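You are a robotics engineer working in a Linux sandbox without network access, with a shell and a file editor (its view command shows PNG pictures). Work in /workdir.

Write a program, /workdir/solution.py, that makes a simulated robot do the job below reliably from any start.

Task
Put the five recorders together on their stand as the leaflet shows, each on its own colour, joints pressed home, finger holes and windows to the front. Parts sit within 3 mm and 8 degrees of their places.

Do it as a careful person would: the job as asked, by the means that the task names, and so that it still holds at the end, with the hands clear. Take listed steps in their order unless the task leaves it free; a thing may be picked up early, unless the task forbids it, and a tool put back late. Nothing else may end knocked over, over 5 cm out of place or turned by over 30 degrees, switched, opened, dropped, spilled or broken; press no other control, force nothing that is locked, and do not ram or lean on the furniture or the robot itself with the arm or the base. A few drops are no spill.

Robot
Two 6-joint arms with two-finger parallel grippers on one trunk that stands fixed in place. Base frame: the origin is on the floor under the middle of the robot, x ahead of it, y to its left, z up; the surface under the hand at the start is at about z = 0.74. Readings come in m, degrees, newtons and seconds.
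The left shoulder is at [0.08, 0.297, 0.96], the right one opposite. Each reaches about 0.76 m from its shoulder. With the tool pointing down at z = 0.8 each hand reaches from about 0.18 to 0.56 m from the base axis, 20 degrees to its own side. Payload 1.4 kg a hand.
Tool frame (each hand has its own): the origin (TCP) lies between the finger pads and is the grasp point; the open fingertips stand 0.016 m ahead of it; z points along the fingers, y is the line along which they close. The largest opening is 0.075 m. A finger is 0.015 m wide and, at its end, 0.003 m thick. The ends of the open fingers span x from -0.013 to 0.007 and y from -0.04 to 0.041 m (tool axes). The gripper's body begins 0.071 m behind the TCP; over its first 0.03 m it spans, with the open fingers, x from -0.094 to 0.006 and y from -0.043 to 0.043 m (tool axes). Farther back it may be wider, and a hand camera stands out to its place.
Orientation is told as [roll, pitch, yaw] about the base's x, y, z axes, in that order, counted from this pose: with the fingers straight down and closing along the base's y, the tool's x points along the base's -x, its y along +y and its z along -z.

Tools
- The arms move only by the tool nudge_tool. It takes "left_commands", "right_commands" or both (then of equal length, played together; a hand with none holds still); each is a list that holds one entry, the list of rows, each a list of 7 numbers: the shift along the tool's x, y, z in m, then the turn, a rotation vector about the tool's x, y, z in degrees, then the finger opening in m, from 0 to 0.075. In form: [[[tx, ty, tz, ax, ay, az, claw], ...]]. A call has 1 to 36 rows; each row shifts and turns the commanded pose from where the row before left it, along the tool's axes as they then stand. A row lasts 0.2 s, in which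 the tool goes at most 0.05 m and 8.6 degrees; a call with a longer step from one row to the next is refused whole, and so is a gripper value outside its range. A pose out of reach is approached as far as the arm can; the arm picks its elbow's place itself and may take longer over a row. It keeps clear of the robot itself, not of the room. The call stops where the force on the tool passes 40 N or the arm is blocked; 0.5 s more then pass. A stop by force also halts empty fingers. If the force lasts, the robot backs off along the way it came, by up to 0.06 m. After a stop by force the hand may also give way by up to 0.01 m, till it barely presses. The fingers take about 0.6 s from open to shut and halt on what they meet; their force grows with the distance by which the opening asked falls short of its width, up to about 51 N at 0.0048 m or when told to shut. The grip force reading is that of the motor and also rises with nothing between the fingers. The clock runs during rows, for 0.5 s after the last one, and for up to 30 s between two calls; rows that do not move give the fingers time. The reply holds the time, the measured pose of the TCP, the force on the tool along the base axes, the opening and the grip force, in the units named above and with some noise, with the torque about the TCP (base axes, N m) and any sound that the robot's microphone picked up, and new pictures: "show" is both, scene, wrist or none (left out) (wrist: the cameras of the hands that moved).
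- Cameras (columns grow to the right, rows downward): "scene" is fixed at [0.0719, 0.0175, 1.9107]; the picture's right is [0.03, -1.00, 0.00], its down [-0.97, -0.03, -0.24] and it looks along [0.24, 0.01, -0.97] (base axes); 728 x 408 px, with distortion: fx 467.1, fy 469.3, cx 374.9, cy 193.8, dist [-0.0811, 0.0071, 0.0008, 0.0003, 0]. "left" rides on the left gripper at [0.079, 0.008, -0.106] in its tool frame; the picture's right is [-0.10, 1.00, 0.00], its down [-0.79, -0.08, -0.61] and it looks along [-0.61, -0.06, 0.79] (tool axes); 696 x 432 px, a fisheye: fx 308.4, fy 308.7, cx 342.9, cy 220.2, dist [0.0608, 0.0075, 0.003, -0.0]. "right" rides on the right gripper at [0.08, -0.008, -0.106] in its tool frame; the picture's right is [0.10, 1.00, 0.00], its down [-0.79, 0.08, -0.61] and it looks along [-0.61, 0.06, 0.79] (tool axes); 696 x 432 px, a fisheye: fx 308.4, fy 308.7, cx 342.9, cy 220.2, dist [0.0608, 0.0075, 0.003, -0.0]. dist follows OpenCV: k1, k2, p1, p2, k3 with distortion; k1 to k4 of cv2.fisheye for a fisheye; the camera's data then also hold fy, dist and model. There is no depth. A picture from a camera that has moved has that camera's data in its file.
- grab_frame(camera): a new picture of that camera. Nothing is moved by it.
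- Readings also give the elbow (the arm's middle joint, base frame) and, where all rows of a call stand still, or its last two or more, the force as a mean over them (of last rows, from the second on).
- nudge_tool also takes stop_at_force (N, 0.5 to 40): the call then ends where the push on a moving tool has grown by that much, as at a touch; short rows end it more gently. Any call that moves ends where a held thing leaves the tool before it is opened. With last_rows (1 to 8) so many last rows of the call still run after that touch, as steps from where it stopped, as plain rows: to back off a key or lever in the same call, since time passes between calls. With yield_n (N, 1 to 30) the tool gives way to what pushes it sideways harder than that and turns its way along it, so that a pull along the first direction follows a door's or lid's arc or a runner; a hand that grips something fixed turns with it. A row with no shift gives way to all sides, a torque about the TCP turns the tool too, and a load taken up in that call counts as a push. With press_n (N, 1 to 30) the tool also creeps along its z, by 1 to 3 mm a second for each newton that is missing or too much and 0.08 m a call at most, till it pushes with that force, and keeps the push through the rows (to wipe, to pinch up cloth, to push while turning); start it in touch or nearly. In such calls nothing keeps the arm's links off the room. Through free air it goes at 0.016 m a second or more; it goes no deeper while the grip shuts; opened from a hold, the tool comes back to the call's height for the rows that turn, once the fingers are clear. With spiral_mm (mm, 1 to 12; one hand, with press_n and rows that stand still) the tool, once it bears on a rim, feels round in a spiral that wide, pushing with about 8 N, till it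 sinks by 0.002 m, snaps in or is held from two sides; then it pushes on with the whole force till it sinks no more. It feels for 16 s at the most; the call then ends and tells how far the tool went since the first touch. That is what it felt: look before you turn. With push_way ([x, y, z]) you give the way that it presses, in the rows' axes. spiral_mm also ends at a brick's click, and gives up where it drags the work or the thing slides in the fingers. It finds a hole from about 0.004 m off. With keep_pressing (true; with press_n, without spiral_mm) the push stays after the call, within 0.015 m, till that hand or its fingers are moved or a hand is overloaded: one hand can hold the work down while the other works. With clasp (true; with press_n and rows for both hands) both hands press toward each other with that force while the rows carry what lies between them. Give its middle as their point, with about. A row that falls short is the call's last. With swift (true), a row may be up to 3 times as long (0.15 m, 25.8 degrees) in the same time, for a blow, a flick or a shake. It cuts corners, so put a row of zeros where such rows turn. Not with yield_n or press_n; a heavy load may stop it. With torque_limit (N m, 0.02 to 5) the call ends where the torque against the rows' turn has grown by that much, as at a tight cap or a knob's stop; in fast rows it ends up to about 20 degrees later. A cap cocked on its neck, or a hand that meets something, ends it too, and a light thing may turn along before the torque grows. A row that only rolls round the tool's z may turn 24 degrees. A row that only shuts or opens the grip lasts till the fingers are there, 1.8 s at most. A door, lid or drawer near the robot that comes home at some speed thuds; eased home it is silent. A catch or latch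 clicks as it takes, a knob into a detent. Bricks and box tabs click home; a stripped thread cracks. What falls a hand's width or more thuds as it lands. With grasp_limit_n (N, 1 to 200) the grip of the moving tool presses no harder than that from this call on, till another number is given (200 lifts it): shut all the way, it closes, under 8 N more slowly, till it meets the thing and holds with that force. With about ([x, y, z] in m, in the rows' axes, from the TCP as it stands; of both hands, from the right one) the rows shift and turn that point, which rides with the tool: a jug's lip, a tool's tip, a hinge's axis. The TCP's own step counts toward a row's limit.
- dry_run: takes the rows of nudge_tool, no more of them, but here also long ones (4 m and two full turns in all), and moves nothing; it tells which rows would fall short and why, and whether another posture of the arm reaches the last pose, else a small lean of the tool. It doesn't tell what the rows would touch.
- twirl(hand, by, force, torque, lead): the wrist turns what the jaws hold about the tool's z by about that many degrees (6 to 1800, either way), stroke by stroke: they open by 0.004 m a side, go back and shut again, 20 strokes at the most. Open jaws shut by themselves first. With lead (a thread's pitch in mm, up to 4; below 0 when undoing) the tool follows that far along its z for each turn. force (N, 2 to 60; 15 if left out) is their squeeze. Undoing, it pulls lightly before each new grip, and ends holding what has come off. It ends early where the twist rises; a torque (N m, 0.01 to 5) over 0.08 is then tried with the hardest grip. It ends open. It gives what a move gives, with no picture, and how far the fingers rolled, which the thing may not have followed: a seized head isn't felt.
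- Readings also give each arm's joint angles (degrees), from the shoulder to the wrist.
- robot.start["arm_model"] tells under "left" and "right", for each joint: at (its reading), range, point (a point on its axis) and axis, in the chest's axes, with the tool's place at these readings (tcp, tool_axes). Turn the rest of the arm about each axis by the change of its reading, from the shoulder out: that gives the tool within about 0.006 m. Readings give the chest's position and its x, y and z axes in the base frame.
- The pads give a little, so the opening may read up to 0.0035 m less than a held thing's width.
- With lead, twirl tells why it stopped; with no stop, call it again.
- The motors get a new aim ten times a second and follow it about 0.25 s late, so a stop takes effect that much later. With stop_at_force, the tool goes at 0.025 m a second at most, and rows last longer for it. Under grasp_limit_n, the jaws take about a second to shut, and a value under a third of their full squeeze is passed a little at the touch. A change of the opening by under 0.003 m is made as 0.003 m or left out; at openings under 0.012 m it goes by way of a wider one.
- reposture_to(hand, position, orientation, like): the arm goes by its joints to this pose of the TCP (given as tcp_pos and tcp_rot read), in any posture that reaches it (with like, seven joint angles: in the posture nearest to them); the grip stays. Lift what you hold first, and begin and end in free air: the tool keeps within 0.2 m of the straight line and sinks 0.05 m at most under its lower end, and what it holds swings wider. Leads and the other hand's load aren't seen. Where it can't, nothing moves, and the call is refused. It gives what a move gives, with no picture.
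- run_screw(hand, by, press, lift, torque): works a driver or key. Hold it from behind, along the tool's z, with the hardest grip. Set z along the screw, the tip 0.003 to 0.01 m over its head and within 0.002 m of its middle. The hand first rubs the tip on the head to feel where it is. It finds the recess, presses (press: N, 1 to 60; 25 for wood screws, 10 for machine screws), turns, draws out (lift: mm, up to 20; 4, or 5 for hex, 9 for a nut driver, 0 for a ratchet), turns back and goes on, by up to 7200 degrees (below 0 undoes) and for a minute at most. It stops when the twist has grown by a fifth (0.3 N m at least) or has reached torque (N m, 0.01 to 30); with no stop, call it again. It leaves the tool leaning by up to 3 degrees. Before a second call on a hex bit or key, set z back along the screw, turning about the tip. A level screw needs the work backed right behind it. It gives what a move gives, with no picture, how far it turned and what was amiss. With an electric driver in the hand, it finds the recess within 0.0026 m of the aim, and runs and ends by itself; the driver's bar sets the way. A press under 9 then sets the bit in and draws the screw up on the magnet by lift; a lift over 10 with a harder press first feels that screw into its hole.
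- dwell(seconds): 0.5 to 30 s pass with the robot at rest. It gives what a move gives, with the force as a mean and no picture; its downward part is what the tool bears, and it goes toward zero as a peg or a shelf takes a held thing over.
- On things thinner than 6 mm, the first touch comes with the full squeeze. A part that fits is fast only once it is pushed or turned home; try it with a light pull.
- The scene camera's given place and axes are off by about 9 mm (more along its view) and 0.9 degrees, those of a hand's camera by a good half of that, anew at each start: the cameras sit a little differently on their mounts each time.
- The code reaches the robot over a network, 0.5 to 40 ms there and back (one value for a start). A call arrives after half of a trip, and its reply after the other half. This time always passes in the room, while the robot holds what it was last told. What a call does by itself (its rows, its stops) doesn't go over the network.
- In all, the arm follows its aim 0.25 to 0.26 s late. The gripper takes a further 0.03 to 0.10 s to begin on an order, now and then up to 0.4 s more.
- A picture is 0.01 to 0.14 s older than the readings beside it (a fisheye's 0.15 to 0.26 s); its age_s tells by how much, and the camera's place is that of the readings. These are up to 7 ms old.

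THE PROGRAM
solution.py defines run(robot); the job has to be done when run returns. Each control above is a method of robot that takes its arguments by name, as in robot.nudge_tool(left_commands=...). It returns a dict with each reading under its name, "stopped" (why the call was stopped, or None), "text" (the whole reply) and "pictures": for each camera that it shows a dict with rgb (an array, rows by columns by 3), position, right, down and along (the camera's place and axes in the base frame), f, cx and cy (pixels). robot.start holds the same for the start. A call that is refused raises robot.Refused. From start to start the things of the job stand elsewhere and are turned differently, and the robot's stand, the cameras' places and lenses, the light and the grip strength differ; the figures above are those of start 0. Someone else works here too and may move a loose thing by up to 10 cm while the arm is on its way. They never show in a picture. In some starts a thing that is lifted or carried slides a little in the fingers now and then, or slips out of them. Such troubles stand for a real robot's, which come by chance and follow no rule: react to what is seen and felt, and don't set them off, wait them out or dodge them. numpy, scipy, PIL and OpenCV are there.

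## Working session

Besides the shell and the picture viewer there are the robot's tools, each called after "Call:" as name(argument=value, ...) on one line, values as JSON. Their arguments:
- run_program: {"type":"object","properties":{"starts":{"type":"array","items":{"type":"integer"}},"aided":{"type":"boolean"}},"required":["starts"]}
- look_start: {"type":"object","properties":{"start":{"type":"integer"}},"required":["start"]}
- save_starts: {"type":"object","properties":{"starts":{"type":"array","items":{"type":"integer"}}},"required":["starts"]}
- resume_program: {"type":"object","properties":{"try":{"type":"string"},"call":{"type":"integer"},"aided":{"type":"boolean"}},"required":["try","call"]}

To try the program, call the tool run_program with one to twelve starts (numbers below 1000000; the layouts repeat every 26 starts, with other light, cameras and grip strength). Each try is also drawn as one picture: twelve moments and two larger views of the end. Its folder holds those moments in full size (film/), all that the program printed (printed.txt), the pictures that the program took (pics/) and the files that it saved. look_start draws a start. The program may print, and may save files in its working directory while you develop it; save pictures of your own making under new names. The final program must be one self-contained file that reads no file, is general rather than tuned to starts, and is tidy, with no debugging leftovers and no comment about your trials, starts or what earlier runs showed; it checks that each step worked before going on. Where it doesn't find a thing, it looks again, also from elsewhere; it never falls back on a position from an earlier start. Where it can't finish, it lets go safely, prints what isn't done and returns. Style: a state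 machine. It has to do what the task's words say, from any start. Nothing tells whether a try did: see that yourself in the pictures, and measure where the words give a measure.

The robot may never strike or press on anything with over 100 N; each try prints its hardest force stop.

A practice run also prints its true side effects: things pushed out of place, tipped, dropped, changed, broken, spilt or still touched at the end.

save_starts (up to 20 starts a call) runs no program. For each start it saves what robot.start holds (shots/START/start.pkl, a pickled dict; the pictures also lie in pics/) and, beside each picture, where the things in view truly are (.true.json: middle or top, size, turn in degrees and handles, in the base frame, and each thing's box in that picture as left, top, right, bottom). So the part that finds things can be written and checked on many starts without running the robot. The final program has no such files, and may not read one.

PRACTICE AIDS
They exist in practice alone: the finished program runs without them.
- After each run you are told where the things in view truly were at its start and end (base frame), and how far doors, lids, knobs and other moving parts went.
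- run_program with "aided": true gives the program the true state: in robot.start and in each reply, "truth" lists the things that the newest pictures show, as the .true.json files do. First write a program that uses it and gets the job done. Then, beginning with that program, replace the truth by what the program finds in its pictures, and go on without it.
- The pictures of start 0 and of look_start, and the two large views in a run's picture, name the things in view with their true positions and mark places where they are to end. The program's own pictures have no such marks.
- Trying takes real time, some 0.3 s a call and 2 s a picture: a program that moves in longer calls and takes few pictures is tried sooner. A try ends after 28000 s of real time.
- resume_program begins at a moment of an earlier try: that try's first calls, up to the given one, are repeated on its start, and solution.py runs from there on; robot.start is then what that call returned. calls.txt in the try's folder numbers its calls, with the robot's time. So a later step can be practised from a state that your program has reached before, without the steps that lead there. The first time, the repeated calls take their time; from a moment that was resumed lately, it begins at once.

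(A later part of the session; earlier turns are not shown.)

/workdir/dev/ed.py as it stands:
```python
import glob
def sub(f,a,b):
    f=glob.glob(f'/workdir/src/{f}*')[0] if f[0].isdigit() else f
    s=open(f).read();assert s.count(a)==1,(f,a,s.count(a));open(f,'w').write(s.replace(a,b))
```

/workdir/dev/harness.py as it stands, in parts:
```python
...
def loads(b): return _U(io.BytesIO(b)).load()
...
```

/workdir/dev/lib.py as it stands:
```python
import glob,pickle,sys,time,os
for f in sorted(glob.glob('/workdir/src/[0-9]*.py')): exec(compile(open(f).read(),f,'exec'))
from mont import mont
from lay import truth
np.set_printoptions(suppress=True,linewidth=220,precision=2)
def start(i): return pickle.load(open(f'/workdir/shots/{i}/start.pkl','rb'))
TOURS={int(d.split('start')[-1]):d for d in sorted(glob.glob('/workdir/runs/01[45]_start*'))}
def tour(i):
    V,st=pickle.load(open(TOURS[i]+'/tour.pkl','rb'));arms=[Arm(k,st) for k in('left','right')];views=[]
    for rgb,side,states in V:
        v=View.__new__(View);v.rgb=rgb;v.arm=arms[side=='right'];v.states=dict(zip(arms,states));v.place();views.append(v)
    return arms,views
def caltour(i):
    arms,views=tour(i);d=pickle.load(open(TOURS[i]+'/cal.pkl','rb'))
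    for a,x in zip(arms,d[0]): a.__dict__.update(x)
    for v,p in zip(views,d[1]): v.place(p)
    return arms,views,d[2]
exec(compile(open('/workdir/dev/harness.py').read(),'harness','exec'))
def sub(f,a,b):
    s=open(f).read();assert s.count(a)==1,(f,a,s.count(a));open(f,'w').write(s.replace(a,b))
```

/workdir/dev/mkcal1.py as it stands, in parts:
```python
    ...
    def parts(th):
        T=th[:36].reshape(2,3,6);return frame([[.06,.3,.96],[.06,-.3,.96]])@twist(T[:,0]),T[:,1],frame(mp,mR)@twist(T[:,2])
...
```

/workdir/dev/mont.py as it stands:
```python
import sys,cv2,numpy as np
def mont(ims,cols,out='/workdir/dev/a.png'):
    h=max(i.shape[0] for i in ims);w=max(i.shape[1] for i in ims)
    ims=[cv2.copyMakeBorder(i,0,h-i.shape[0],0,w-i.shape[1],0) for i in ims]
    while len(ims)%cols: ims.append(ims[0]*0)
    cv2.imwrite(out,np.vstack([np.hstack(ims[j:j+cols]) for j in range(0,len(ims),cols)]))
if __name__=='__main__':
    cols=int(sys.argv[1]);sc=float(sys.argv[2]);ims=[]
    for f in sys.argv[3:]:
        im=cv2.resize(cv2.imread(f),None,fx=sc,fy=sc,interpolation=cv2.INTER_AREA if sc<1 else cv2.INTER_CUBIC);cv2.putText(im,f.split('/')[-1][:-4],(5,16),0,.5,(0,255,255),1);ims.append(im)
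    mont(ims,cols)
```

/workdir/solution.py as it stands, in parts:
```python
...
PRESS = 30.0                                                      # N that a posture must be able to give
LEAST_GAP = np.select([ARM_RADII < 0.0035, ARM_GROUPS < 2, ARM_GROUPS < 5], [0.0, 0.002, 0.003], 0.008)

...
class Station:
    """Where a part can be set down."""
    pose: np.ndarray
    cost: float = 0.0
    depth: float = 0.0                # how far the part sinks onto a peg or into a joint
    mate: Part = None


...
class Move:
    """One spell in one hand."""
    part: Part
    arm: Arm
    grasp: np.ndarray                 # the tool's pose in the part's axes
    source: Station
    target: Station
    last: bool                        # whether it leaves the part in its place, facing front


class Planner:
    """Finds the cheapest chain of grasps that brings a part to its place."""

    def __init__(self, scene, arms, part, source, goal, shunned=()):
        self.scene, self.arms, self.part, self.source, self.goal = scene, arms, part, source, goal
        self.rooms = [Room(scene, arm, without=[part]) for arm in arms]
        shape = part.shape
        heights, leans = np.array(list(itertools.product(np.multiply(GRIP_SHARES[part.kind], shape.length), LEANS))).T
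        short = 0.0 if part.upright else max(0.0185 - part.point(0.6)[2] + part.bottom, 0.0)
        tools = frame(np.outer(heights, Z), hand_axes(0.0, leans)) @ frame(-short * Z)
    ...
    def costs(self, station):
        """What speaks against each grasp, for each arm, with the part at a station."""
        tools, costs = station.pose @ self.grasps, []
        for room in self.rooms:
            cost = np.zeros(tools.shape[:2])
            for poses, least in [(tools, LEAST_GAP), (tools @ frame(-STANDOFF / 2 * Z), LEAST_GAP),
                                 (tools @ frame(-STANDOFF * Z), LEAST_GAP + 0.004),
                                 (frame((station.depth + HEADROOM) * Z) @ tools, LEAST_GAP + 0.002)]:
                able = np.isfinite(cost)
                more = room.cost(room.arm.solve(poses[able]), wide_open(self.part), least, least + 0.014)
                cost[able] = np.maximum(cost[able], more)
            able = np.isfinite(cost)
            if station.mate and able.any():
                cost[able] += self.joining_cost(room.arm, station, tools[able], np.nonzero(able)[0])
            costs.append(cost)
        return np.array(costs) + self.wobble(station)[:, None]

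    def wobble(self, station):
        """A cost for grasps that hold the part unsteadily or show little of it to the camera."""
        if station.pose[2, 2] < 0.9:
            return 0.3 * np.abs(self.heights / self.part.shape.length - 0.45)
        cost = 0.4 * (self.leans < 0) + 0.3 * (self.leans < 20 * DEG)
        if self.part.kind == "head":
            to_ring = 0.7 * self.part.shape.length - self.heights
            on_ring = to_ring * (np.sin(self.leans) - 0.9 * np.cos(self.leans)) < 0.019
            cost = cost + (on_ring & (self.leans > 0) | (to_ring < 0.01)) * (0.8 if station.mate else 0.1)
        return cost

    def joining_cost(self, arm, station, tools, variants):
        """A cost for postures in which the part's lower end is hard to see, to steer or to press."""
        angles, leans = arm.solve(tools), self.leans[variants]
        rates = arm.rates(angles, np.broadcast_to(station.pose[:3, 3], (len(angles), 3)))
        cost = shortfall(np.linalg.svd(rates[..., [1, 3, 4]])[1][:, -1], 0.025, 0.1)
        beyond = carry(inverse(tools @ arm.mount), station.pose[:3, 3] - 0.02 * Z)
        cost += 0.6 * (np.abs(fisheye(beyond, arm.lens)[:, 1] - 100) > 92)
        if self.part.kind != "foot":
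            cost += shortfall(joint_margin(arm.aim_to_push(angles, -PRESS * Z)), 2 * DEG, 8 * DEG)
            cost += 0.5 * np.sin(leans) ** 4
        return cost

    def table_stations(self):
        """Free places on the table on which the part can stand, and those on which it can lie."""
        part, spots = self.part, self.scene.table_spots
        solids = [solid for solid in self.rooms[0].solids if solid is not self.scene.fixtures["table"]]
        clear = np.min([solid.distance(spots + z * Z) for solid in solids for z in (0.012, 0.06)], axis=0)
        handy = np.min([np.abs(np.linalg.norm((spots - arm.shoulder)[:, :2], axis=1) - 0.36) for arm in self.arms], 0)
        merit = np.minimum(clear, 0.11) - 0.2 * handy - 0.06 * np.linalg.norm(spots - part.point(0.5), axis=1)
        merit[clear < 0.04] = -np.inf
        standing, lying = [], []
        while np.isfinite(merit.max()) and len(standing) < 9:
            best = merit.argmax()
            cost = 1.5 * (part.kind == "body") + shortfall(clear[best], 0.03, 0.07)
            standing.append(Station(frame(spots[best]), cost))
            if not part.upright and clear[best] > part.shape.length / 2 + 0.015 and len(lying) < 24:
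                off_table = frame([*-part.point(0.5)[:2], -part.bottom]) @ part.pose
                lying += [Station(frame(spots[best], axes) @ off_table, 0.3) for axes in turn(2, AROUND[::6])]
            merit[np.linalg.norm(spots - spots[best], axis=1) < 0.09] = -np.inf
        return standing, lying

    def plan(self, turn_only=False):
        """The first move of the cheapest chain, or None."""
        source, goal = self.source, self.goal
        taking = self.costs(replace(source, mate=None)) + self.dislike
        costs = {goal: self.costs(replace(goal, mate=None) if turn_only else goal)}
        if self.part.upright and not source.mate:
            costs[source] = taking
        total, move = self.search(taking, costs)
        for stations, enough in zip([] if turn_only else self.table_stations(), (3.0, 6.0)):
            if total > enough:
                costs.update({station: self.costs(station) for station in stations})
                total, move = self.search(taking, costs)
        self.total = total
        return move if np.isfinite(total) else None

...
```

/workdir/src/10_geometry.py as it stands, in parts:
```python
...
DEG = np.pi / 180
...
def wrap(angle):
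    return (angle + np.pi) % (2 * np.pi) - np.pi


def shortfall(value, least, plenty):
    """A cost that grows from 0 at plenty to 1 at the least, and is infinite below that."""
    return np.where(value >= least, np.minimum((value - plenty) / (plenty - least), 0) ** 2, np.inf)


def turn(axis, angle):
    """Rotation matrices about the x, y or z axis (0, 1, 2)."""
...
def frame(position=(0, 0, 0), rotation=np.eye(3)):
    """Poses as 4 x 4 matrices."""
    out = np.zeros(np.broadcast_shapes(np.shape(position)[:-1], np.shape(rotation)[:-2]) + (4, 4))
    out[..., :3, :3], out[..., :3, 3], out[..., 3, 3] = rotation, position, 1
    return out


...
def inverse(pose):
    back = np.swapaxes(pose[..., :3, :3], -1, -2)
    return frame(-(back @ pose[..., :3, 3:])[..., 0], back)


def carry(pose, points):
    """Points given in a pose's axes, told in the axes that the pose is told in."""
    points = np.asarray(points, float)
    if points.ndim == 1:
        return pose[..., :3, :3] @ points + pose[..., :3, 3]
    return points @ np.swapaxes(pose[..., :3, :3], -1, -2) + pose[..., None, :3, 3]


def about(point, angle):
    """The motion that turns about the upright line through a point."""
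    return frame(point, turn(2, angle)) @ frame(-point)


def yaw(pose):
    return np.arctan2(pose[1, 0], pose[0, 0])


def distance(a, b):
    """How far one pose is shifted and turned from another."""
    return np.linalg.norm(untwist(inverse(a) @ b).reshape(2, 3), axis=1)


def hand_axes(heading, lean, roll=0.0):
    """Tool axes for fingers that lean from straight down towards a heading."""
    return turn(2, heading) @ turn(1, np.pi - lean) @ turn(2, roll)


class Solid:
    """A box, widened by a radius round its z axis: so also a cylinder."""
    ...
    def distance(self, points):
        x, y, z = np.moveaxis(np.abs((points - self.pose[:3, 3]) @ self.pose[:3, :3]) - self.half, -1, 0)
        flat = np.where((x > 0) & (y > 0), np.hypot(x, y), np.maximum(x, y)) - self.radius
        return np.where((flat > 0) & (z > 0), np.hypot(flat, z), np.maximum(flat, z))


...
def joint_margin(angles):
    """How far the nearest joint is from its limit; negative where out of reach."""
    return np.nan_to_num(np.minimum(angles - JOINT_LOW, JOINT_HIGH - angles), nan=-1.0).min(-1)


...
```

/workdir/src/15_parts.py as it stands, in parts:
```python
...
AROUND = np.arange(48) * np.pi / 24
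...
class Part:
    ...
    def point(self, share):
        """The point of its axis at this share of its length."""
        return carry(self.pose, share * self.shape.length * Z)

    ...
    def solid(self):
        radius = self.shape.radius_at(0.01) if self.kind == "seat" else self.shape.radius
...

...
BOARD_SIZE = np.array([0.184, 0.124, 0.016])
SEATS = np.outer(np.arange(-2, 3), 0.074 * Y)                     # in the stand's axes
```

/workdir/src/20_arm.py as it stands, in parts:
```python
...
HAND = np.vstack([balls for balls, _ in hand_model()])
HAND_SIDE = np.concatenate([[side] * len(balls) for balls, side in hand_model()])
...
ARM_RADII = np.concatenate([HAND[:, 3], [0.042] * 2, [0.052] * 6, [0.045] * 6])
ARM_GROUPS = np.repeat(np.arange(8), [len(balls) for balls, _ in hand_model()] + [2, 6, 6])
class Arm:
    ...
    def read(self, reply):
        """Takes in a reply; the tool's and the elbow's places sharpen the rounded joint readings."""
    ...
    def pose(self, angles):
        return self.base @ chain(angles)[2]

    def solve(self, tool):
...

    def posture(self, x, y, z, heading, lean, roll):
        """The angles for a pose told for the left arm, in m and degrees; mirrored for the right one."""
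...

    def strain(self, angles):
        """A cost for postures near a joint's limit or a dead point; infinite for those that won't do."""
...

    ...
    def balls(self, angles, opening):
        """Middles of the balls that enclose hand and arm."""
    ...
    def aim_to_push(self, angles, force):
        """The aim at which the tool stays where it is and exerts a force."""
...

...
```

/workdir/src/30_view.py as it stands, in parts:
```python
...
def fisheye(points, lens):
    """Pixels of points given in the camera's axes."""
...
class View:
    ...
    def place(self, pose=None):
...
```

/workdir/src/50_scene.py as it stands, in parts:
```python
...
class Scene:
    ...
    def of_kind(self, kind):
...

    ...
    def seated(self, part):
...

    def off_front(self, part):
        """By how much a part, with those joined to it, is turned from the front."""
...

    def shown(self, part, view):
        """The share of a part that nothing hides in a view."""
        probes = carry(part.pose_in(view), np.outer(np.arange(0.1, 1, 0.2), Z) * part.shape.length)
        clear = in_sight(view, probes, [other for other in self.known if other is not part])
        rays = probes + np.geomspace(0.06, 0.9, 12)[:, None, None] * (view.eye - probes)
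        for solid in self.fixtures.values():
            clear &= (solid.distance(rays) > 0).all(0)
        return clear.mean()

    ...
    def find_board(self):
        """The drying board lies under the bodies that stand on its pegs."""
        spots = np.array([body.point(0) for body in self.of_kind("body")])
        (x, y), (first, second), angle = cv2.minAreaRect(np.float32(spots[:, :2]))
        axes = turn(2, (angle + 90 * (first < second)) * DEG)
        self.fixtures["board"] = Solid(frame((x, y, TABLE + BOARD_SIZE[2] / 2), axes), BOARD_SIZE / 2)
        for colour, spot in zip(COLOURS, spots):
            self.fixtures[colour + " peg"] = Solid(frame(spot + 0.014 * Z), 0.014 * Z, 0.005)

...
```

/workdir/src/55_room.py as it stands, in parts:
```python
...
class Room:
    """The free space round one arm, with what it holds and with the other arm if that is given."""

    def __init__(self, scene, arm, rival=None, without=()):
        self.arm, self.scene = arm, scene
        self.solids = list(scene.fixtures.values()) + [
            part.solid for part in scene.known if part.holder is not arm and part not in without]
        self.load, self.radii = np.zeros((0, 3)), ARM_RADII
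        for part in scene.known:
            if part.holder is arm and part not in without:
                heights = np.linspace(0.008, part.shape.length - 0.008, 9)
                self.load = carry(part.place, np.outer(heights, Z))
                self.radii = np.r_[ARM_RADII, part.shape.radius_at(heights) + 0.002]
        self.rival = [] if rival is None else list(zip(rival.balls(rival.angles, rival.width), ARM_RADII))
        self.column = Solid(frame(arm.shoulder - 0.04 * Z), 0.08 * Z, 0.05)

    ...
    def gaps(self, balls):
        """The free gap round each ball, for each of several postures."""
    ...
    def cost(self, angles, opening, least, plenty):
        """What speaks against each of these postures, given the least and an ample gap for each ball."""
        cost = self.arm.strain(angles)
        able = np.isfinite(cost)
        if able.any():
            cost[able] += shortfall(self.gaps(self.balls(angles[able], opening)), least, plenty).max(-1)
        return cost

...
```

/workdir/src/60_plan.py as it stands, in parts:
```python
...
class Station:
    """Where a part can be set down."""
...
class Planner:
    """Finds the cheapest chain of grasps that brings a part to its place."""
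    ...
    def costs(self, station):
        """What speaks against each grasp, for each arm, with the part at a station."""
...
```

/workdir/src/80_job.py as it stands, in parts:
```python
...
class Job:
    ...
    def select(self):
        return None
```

```bash
cd /workdir/dev; export OMP_NUM_THREADS=1 OPENBLAS_NUM_THREADS=1; cat > q2.py <<'E'
import sys;sys.argv=sys.argv[:1]
from t_plan import *
for i,c in[(3,'cream'),(9,'brown'),(11,'brown'),(12,'blue'),(6,'green'),(10,'cream'),(10,'brown'),(10,'green'),(18,'blue'),(20,'blue')]:
    arms,sc=loads(open(f'jobs/{i}.pkl','rb').read());p=sc.parts[c,'head'];s=Station(p.pose);P=Planner(sc,arms,p,s,s);t=P.costs(s)
    st=np.array([a.strain(a.solve(p.pose@P.grasps)) for a in arms]);tools=p.pose@P.grasps;roll=np.degrees(np.arcsin(abs(tools[...,2,1])));ok=np.isfinite(st)&(tools[...,2,2]<-.6)
    d=[(p.point(.5)-a.shoulder)[:2] for a in arms];L=sc.fixtures['leaflet']
    print(i,c,p.point(.5)*1e3,'r',[round(np.hypot(*v)*1e3) for v in d],'beak dir rel',[round(wrap(np.arctan2(*p.pose[1::-1,2])-np.arctan2(*v[::-1]))/DEG) for v in d],'early',t.min((1,2)),'minroll',[round(roll[o].min()) if o.any() else None for o in ok],'stand',sc.fixtures['stand'].pose[:2,3]*1e3,'leaf',round(float(L.distance(p.point(.5)))*1e3))
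E
python q2.py
```

```text
3 cream [535.6  23.  755.8] r [550, 575] beak dir rel [-67, -132] early [1.2 0.9] minroll [3, 3] stand [441.4   1.7] leaf 121
9 brown [517.4  88.8 755.2] r [504, 600] beak dir rel [-11, -76] early [0.8 inf] minroll [1, 21] stand [391.7   6.2] leaf 85
11 brown [635.   30.2 754.2] r [635, 663] beak dir rel [-78, -133] early [inf inf] minroll [23, 13] stand [495.7 -44.9] leaf 48
12 blue [534.6 140.1 755.3] r [501, 647] beak dir rel [-109, -171] early [0.8 1. ] minroll [0, 0] stand [396.8  45.8] leaf 62
6 green [767.  330.7 753.8] r [708, 947] beak dir rel [-36, -75] early [inf inf] minroll [29, None] stand [495.8 -66.6] leaf 94
10 cream [656.8 272.4 755.9] r [597, 827] beak dir rel [165, 119] early [0.8 inf] minroll [0, None] stand [500.1 108.1] leaf 87
10 brown [649.3 456.9 755.5] r [610, 959] beak dir rel [109, 71] early [inf inf] minroll [19, None] stand [500.1 108.1] leaf 253
10 green [615.  129.9 753.1] r [580, 702] beak dir rel [170, 115] early [1.6 inf] minroll [1, 39] stand [500.1 108.1] leaf 105
18 blue [639.4 392.9 754.3] r [587, 903] beak dir rel [150, 109] early [inf inf] minroll [2, None] stand [437.8 -47.5] leaf 178
20 blue [692.1 230.6 755. ] r [636, 825] beak dir rel [-175, 139] early [inf inf] minroll [2, None] stand [537.7  46.9] leaf 27
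```

```bash
cd /workdir; cat > src/60_plan.py <<'E'


# ------------------------------------------------------------------ planning

TURNS = np.arange(36) * 10 * DEG
LEANS = np.r_[-140:-70:10, -70:-45:5, -45:30:15, 30:80:5, 80:141:10] * DEG
GRIP_SHARES = {"foot": (0.85,), "body": (0.52, 0.66, 0.8), "head": (0.27, 0.38, 0.55, 0.72)}
STANDOFF = 0.055                                                  # from where the hand looks before it takes hold
HEADROOM = 0.02                                                   # over the height at which a part comes free
PRESS = 30.0                                                      # N that a posture must be able to give
LEAST_GAP = np.select([ARM_RADII < 0.0035, ARM_GROUPS < 2, ARM_GROUPS < 5], [0.0, 0.002, 0.003], 0.008)


@dataclass(eq=False)
class Station:
    """Where a part can be set down."""
    pose: np.ndarray
    cost: float = 0.0                 # of using it as a stop on the way
    depth: float = 0.0                # how far the part sinks onto a peg or into a joint
    mate: Part = None


@dataclass(eq=False)
class Move:
    """One spell in one hand."""
    part: Part
    arm: Arm
    grasp: np.ndarray                 # the tool's pose in the part's axes
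    opening: float
    source: Station
    target: Station
    last: bool                        # whether it leaves the part in its place, facing front
    cost: float                       # of this and all later moves of the part


def grasps_of(part, shares, leans, skews, shorts):
    """Tool poses in a part's axes: so far up it, leaning along it, askew to it and short of its axis."""
    share, lean, skew, short = np.array(list(itertools.product(shares, leans, skews, shorts))).T
    tools = frame(np.outer(share * part.shape.length, Z), turn(0, skew) @ hand_axes(0.0, lean)) @ frame(np.outer(-short, Z))
    bulk = HAND[HAND_SIDE == 0]
    return tools[(part.solid.distance(carry(part.pose @ tools, bulk[:, :3])) - bulk[:, 3]).min(1) > 0.004]


class Planner:
    """Finds the cheapest chain of grasps that brings a part to its place."""

    def __init__(self, scene, arms, part, shunned=(), to_come=()):
        self.scene, self.arms, self.part, self.shunned = scene, arms, part, shunned
        self.rooms = [Room(scene, arm, without=[part]) for arm in arms]
        self.later_rooms = [Room(scene, arm, without=[part], to_come=to_come) for arm in arms]
        mate = scene.mate(part)
        self.goal = Station(scene.due_pose(part), 0.6 * (part.kind != "foot"), mate.shape.length - mate.shape.nest, mate)
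        on_board = part.upright and scene.fixtures["board"].distance(part.point(0)) < 0.003
        self.source = Station(part.pose, depth=self.goal.depth if scene.seated(part) else BOARD_PEG * on_board)
        short = 0.0 if part.upright else max(0.0185 - part.point(0.6)[2] + part.bottom, 0.0)
        self.use(grasps_of(part, GRIP_SHARES[part.kind], LEANS, [0.0], [short]))

    def use(self, tools):
        """Takes these grasps, each in all turns round the part, as those to choose from."""
        self.grasps = frame(rotation=turn(2, TURNS)) @ tools[:, None]
        self.heights, self.leans = tools[:, 2, 3], np.arctan2(-tools[:, 2, 0], -tools[:, 2, 2])
        self.skews, self.shorts = np.abs(tools[:, 2, 1]), np.linalg.norm(tools[:, :2, 3], axis=1)
        self.openings = 2 * self.part.shape.radius + np.minimum(0.024 - 2 * self.shorts, 0.018) + 0.035 * self.skews

    def costs(self, station, rooms):
        """What speaks against each grasp, for each arm, with the part at a station."""
        tools, costs = station.pose @ self.grasps, []
        for room in rooms:
            cost = np.where((tools[..., 2, 2] < 0.2) & (np.abs(tools[..., 2, 1]) < 0.7), 0.0, np.inf)
            for poses, least in [(tools, LEAST_GAP), (tools @ frame(-STANDOFF / 2 * Z), LEAST_GAP),
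                                 (tools @ frame(-STANDOFF * Z), LEAST_GAP + 0.004),
                                 (frame((station.depth + HEADROOM) * Z) @ tools, LEAST_GAP + 0.002)]:
                able = np.nonzero(np.isfinite(cost))
                more = room.cost(room.arm.solve(poses[able]), self.openings[able[0]], least, least + 0.014)
                cost[able] = np.maximum(cost[able], more)
            able = np.nonzero(np.isfinite(cost))
            if station.mate and not self.part.joined and len(able[0]):
                cost[able] += self.joining_cost(room.arm, station, tools[able], self.leans[able[0]])
            for arm, tool in self.shunned:
                unlike = (((tools - tool) * [1, 1, 1, 12]) ** 2).sum((-1, -2))
                cost += 0.7 * np.exp(-unlike / 0.3) * (arm is room.arm)
            costs.append(cost)
        return np.array(costs) + self.wobble(station)[:, None]

    def wobble(self, station):
        """A cost for grasps that hold the part unsteadily or show little of it to the camera."""
        cost = 1.5 * self.skews + 100 * np.maximum(self.shorts - 0.005, 0)
        if station.pose[2, 2] < 0.9:
            return 0.5 * cost + 0.3 * np.abs(self.heights / self.part.shape.length - 0.45)
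        cost += 0.4 * (self.leans < 0) + 0.3 * (self.leans < 20 * DEG) + np.where(self.skews > 0.2, 9, 0)
        if self.part.kind == "head":
            to_ring = 0.7 * self.part.shape.length - self.heights
            on_ring = to_ring * (np.sin(self.leans) - 0.9 * np.cos(self.leans)) < 0.019
            cost += (on_ring & (self.leans > 0) | (to_ring < 0.01)) * (0.8 if station.mate else 0.1)
        return cost

    def joining_cost(self, arm, station, tools, leans):
        """A cost for postures in which the part's lower end is hard to see, to steer or to press."""
        angles = arm.solve(tools)
        rates = arm.rates(angles, np.broadcast_to(station.pose[:3, 3], (len(angles), 3)))
        cost = shortfall(np.linalg.svd(rates[..., [1, 3, 4]])[1][:, -1], 0.025, 0.1)
        beyond = carry(inverse(tools @ arm.mount), station.pose[:3, 3] - 0.02 * Z)
        cost += 0.6 * (np.abs(fisheye(beyond, arm.lens)[:, 1] - 100) > 92)
        if self.part.kind != "foot":
            cost += shortfall(joint_margin(arm.aim_to_push(angles, -PRESS * Z)), 2 * DEG, 8 * DEG)
            cost += 0.5 * np.sin(leans) ** 4
        return cost

    def table_stations(self):
        """Free places on the table on which the part can stand, and those on which it can lie."""
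        part, spots = self.part, self.scene.table_spots
        solids = [solid for solid in self.rooms[0].solids if solid is not self.scene.fixtures["table"]]
        clear = np.min([solid.distance(spots + z * Z) for solid in solids for z in (0.012, 0.06)], axis=0)
        handy = np.min([np.abs(np.linalg.norm((spots - arm.shoulder)[:, :2], axis=1) - 0.38) for arm in self.arms], 0)
        merit = np.minimum(clear, 0.11) - 0.2 * handy - 0.06 * np.linalg.norm(spots - part.point(0.5), axis=1)
        merit[clear < 0.04] = -np.inf
        standing, lying = [], []
        while np.isfinite(merit.max()) and len(standing) < 9:
            best = merit.argmax()
            cost = 1.5 * (part.kind == "body") + shortfall(clear[best], 0.03, 0.07)
            standing.append(Station(frame(spots[best]), cost + 0.1))
            if abs(part.pose[2, 2]) < 0.4 and clear[best] > part.shape.length / 2 + 0.015 and len(lying) < 24:
                level = turn(0, np.pi / 2) @ turn(2, np.arctan2(part.pose[2, 0], part.pose[2, 1]))
                middles = frame(spots[best] + part.shape.radius * Z, turn(2, AROUND[::6]) @ level)
                lying += [Station(pose, 0.3) for pose in middles @ frame(-part.shape.length / 2 * Z)]
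            merit[np.linalg.norm(spots - spots[best], axis=1) < 0.09] = -np.inf
        return standing, lying

    def add_makeshift_grasps(self):
        """Adds the best of the shallow and skewed grasps that will do to bring a lying part nearer."""
        usual, leans = self.grasps[:, 0], np.r_[35:66:5, 115:146:5] * DEG
        self.use(grasps_of(self.part, (0.13, 0.3, 0.5, 0.72, 0.8), np.r_[leans, -leans],
                           np.arange(-45, 46, 15) * DEG, (0.002, 0.006, 0.01)))
        ranks = np.argsort(self.costs(self.source, self.rooms).min((0, 2)))
        self.use(np.concatenate([usual, self.grasps[ranks[:12], 0]]))

    def taking(self):
        """What speaks against each grasp as the first one."""
        if self.part.holder:
            self.use(np.concatenate([self.grasps[:, 0], inverse(self.part.place)[None]]))
            cost = np.full((len(self.arms),) + self.grasps.shape[:2], np.inf)
            cost[self.arms.index(self.part.holder), -1, 0] = 0
            return cost
        if not self.part.upright and self.costs(self.source, self.rooms).min() > AWKWARD:
            self.add_makeshift_grasps()
        return self.costs(self.source, self.rooms)

    def plan(self, to_table=False):
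        """The first move of the cheapest chain, or None."""
        taking = self.taking()
        costs = {self.goal: self.costs(self.goal, self.later_rooms)}
        if self.part.upright and not self.part.holder and not self.scene.seated(self.part):
            costs[self.source] = self.costs(self.source, self.later_rooms)
        move = self.search(taking, costs, to_table)
        if np.isfinite(taking.min()) and not self.part.joined:
            for stations, enough in zip(self.table_stations(), (2.2, 6.0)):
                if move.cost > enough:
                    costs.update({station: self.costs(station, self.later_rooms) for station in stations})
                    move = self.search(taking, costs, to_table)
        return move if np.isfinite(move.cost) else None

    def search(self, taking, costs, to_table):
        """Works back from the goal to what it costs to finish from each grasp; picks the first move by that."""
        stops = [(replace(station, pose=station.pose @ frame(rotation=turn(2, angle))), np.roll(cost, -step, -1))
                 for station, cost in costs.items() if np.isfinite(cost.min())
                 for step, angle in enumerate(TURNS if station.pose[2, 2] > 0.9 else [0.0])]
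        finish, options = costs[self.goal], []
        for _ in range(3):
            options = [(stop, cost + stop.cost + 1 + (cost + finish).min()) for stop, cost in stops]
            finish = np.min([finish] + [cost for _, cost in options], axis=0)
        options = [(stop, taking + cost + (np.inf if to_table and stop.mate else 0))
                   for stop, cost in options + [(self.goal, costs[self.goal])]]
        target, cost = min(options, key=lambda option: option[1].min())
        side, row, step = np.unravel_index(cost.argmin(), cost.shape)
        return Move(self.part, self.arms[side], self.grasps[row, step], self.openings[row], self.source, target,
                    target is self.goal, cost.min())
E
cd dev; python - <<'E'
from ed import sub
sub('60','''LEAST_GAP = np''','''AWKWARD = 1.15                                                    # cost from which a lying part is hard to take
LEAST_GAP = np''')
sub('15','''SEATS = np''','''BOARD_PEG = 0.028
SEATS = np''')
sub('50','''Solid(frame(spot + 0.014 * Z), 0.014 * Z, 0.005)''','''Solid(frame(spot + BOARD_PEG / 2 * Z), BOARD_PEG / 2 * Z, 0.005)''')
sub('50','''    def shown(self, part, view):''','''    def due_pose(self, part):
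        """Where a part belongs: in line with the one below, and once joined to that, facing front with it."""
        mate = self.mate(part)
        if part.joined:
            return about(part.point(0), -self.off_front(part)) @ part.pose
        if not self.seated(mate):
            return self.due_pose(mate) @ frame(mate.shape.nest * Z)
        facing = yaw(self.parts[part.colour, "seat"].pose) + self.off_front(mate)
        return frame(carry(mate.pose, mate.shape.nest * Z), turn(2, facing))

    def shown(self, part, view):''')
sub('55','''without=()):
        self.arm, self.scene = arm, scene
        self.solids = list(scene.fixtures.values()) + [
''','''without=(), to_come=()):
        self.arm, self.scene = arm, scene
        self.solids = [*scene.fixtures.values(), *to_come] + [
''')
sub('55','''            cost[able] += shortfall(self.gaps(self.balls(angles[able], opening)), least, plenty).max(-1)''','''            balls = self.balls(angles[able], np.broadcast_to(opening, able.shape)[able, None, None])
            cost[able] += shortfall(self.gaps(balls), least, plenty).max(-1)''')
E
cat > t_plan.py <<'E'
from lib import *
PARK=(0.25,0.56,1.05,30,30,0)
def tell(m):
    p=m.part;g=m.grasp;lean=np.degrees(np.arctan2(-g[2,0],-g[2,2]));sk=np.degrees(np.arcsin(g[2,1]));ro=np.degrees(np.arcsin((p.pose@g)[2,1]))
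    return m.arm.side[0].upper()+f'{lean:.0f}'+(f'/{g[2,3]/p.shape.length:.1f}'.replace('0.','.') if p.kind=='head' else '')+(f'(sk{sk:.0f},ro{ro:.0f},sh{np.hypot(*g[:2,3])*1e3:.0f},el{m.arm.solve(p.pose@g)[2]/DEG:.0f})' if abs(sk)>5 or abs(ro)>8 else '')+('' if m.last else 's' if m.target.mate else 't' if m.target.pose[2,2]>.9 else 'l')
for i in map(int,sys.argv[1:]):
    arms,sc=loads(open(f'jobs/{i}.pkl','rb').read());t=time.time();out=[];n=0
    for a in arms: a.reading=a.aim=a.posture(*PARK)-a.offset
    for kind in ('clear','foot','clear','body','head'):
        if kind=='clear':
            for p in sc.of_kind('head'):
                P=Planner(sc,arms,p,to_come=[replace(o,place=sc.due_pose(o)).solid for o in sc.pieces if o is not p])
                if P.costs(P.source,P.later_rooms).min()>AWKWARD:
                    m=P.plan(True);out.append('early:'+p.colour[:2]+('none' if m is None else f'{m.cost:.1f}'+tell(m)))
                    if m: p.place=m.target.pose;n+=1
            continue
        todo=sc.of_kind(kind)
        while todo:
            plans=[]
            for p in todo:
                m=Planner(sc,arms,p).plan();plans.append((m.cost if m else 99,len(plans),p,m))
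                if m and m.cost<{'foot':3,'body':2,'head':9}[kind]: break
            total,_,p,m=min(plans);todo.remove(p);s=f'{p.colour[:2]}{total:.1f}:'
            for k in range(6):
                if m is None: s+='FAIL';p.place=sc.due_pose(p);break
                s+=tell(m);n+=1;p.place=m.target.pose
                if m.last: break
                m=Planner(sc,arms,p).plan()
            if total>(4.5 if kind=='head' else 2): out.append(s)
    print(i,*out,'n',n,'t%.0f'%(time.time()-t),flush=True)
E
export OMP_NUM_THREADS=1 OPENBLAS_NUM_THREADS=1; timeout 560 python t_plan.py 3 5 6 9 10 > a.txt 2>&1 & timeout 560 python t_plan.py 11 12 18 20 22 >b.txt 2>&1; wait; cat a.txt b.txt
```

```text
3 early:cr3.7R-45/.6t n 20 t10
5 cr6.6:L100/.4lL55/.4tL35/.6 n 22 t11
6 early:grnone early:gr7.1L135/.1(sk-15,ro9,sh7,el37)l n 21 t12
9 early:br6.0L100/.4l re6.5:L-90/.7lL55/.6tL30/.4 bl6.0:L-120/.3lL55/.4tL50/.7 n 23 t15
10 early:cr3.5L-50/.6t early:br3.5L65/.8(sk0,ro-19,sh9,el52)t early:gr3.7L-55/.8t n 22 t11
11 early:br4.0R-40/.9(sk0,ro-13,sh6,el56)t n 20 t10
12 early:cr3.0L55/.5(sk0,ro-10,sh8,el56)t early:bl3.1L70/.7t gr6.4:L-90/.6lL55/.6tL55/.6 n 20 t10
18 early:bl3.4L-40/.6t gr5.8:R-100/.5lR-45/.3 n 19 t11
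20 early:bl4.5L-55/.8(sk0,ro-18,sh8,el58)t re2.3:L60sL35 n 23 t12
22 early:gr3.5L65/.7t re5.8:L-90/.4lL55/.6tL30/.4 cr5.3:L110/.5lR60/.6 n 23 t12
```

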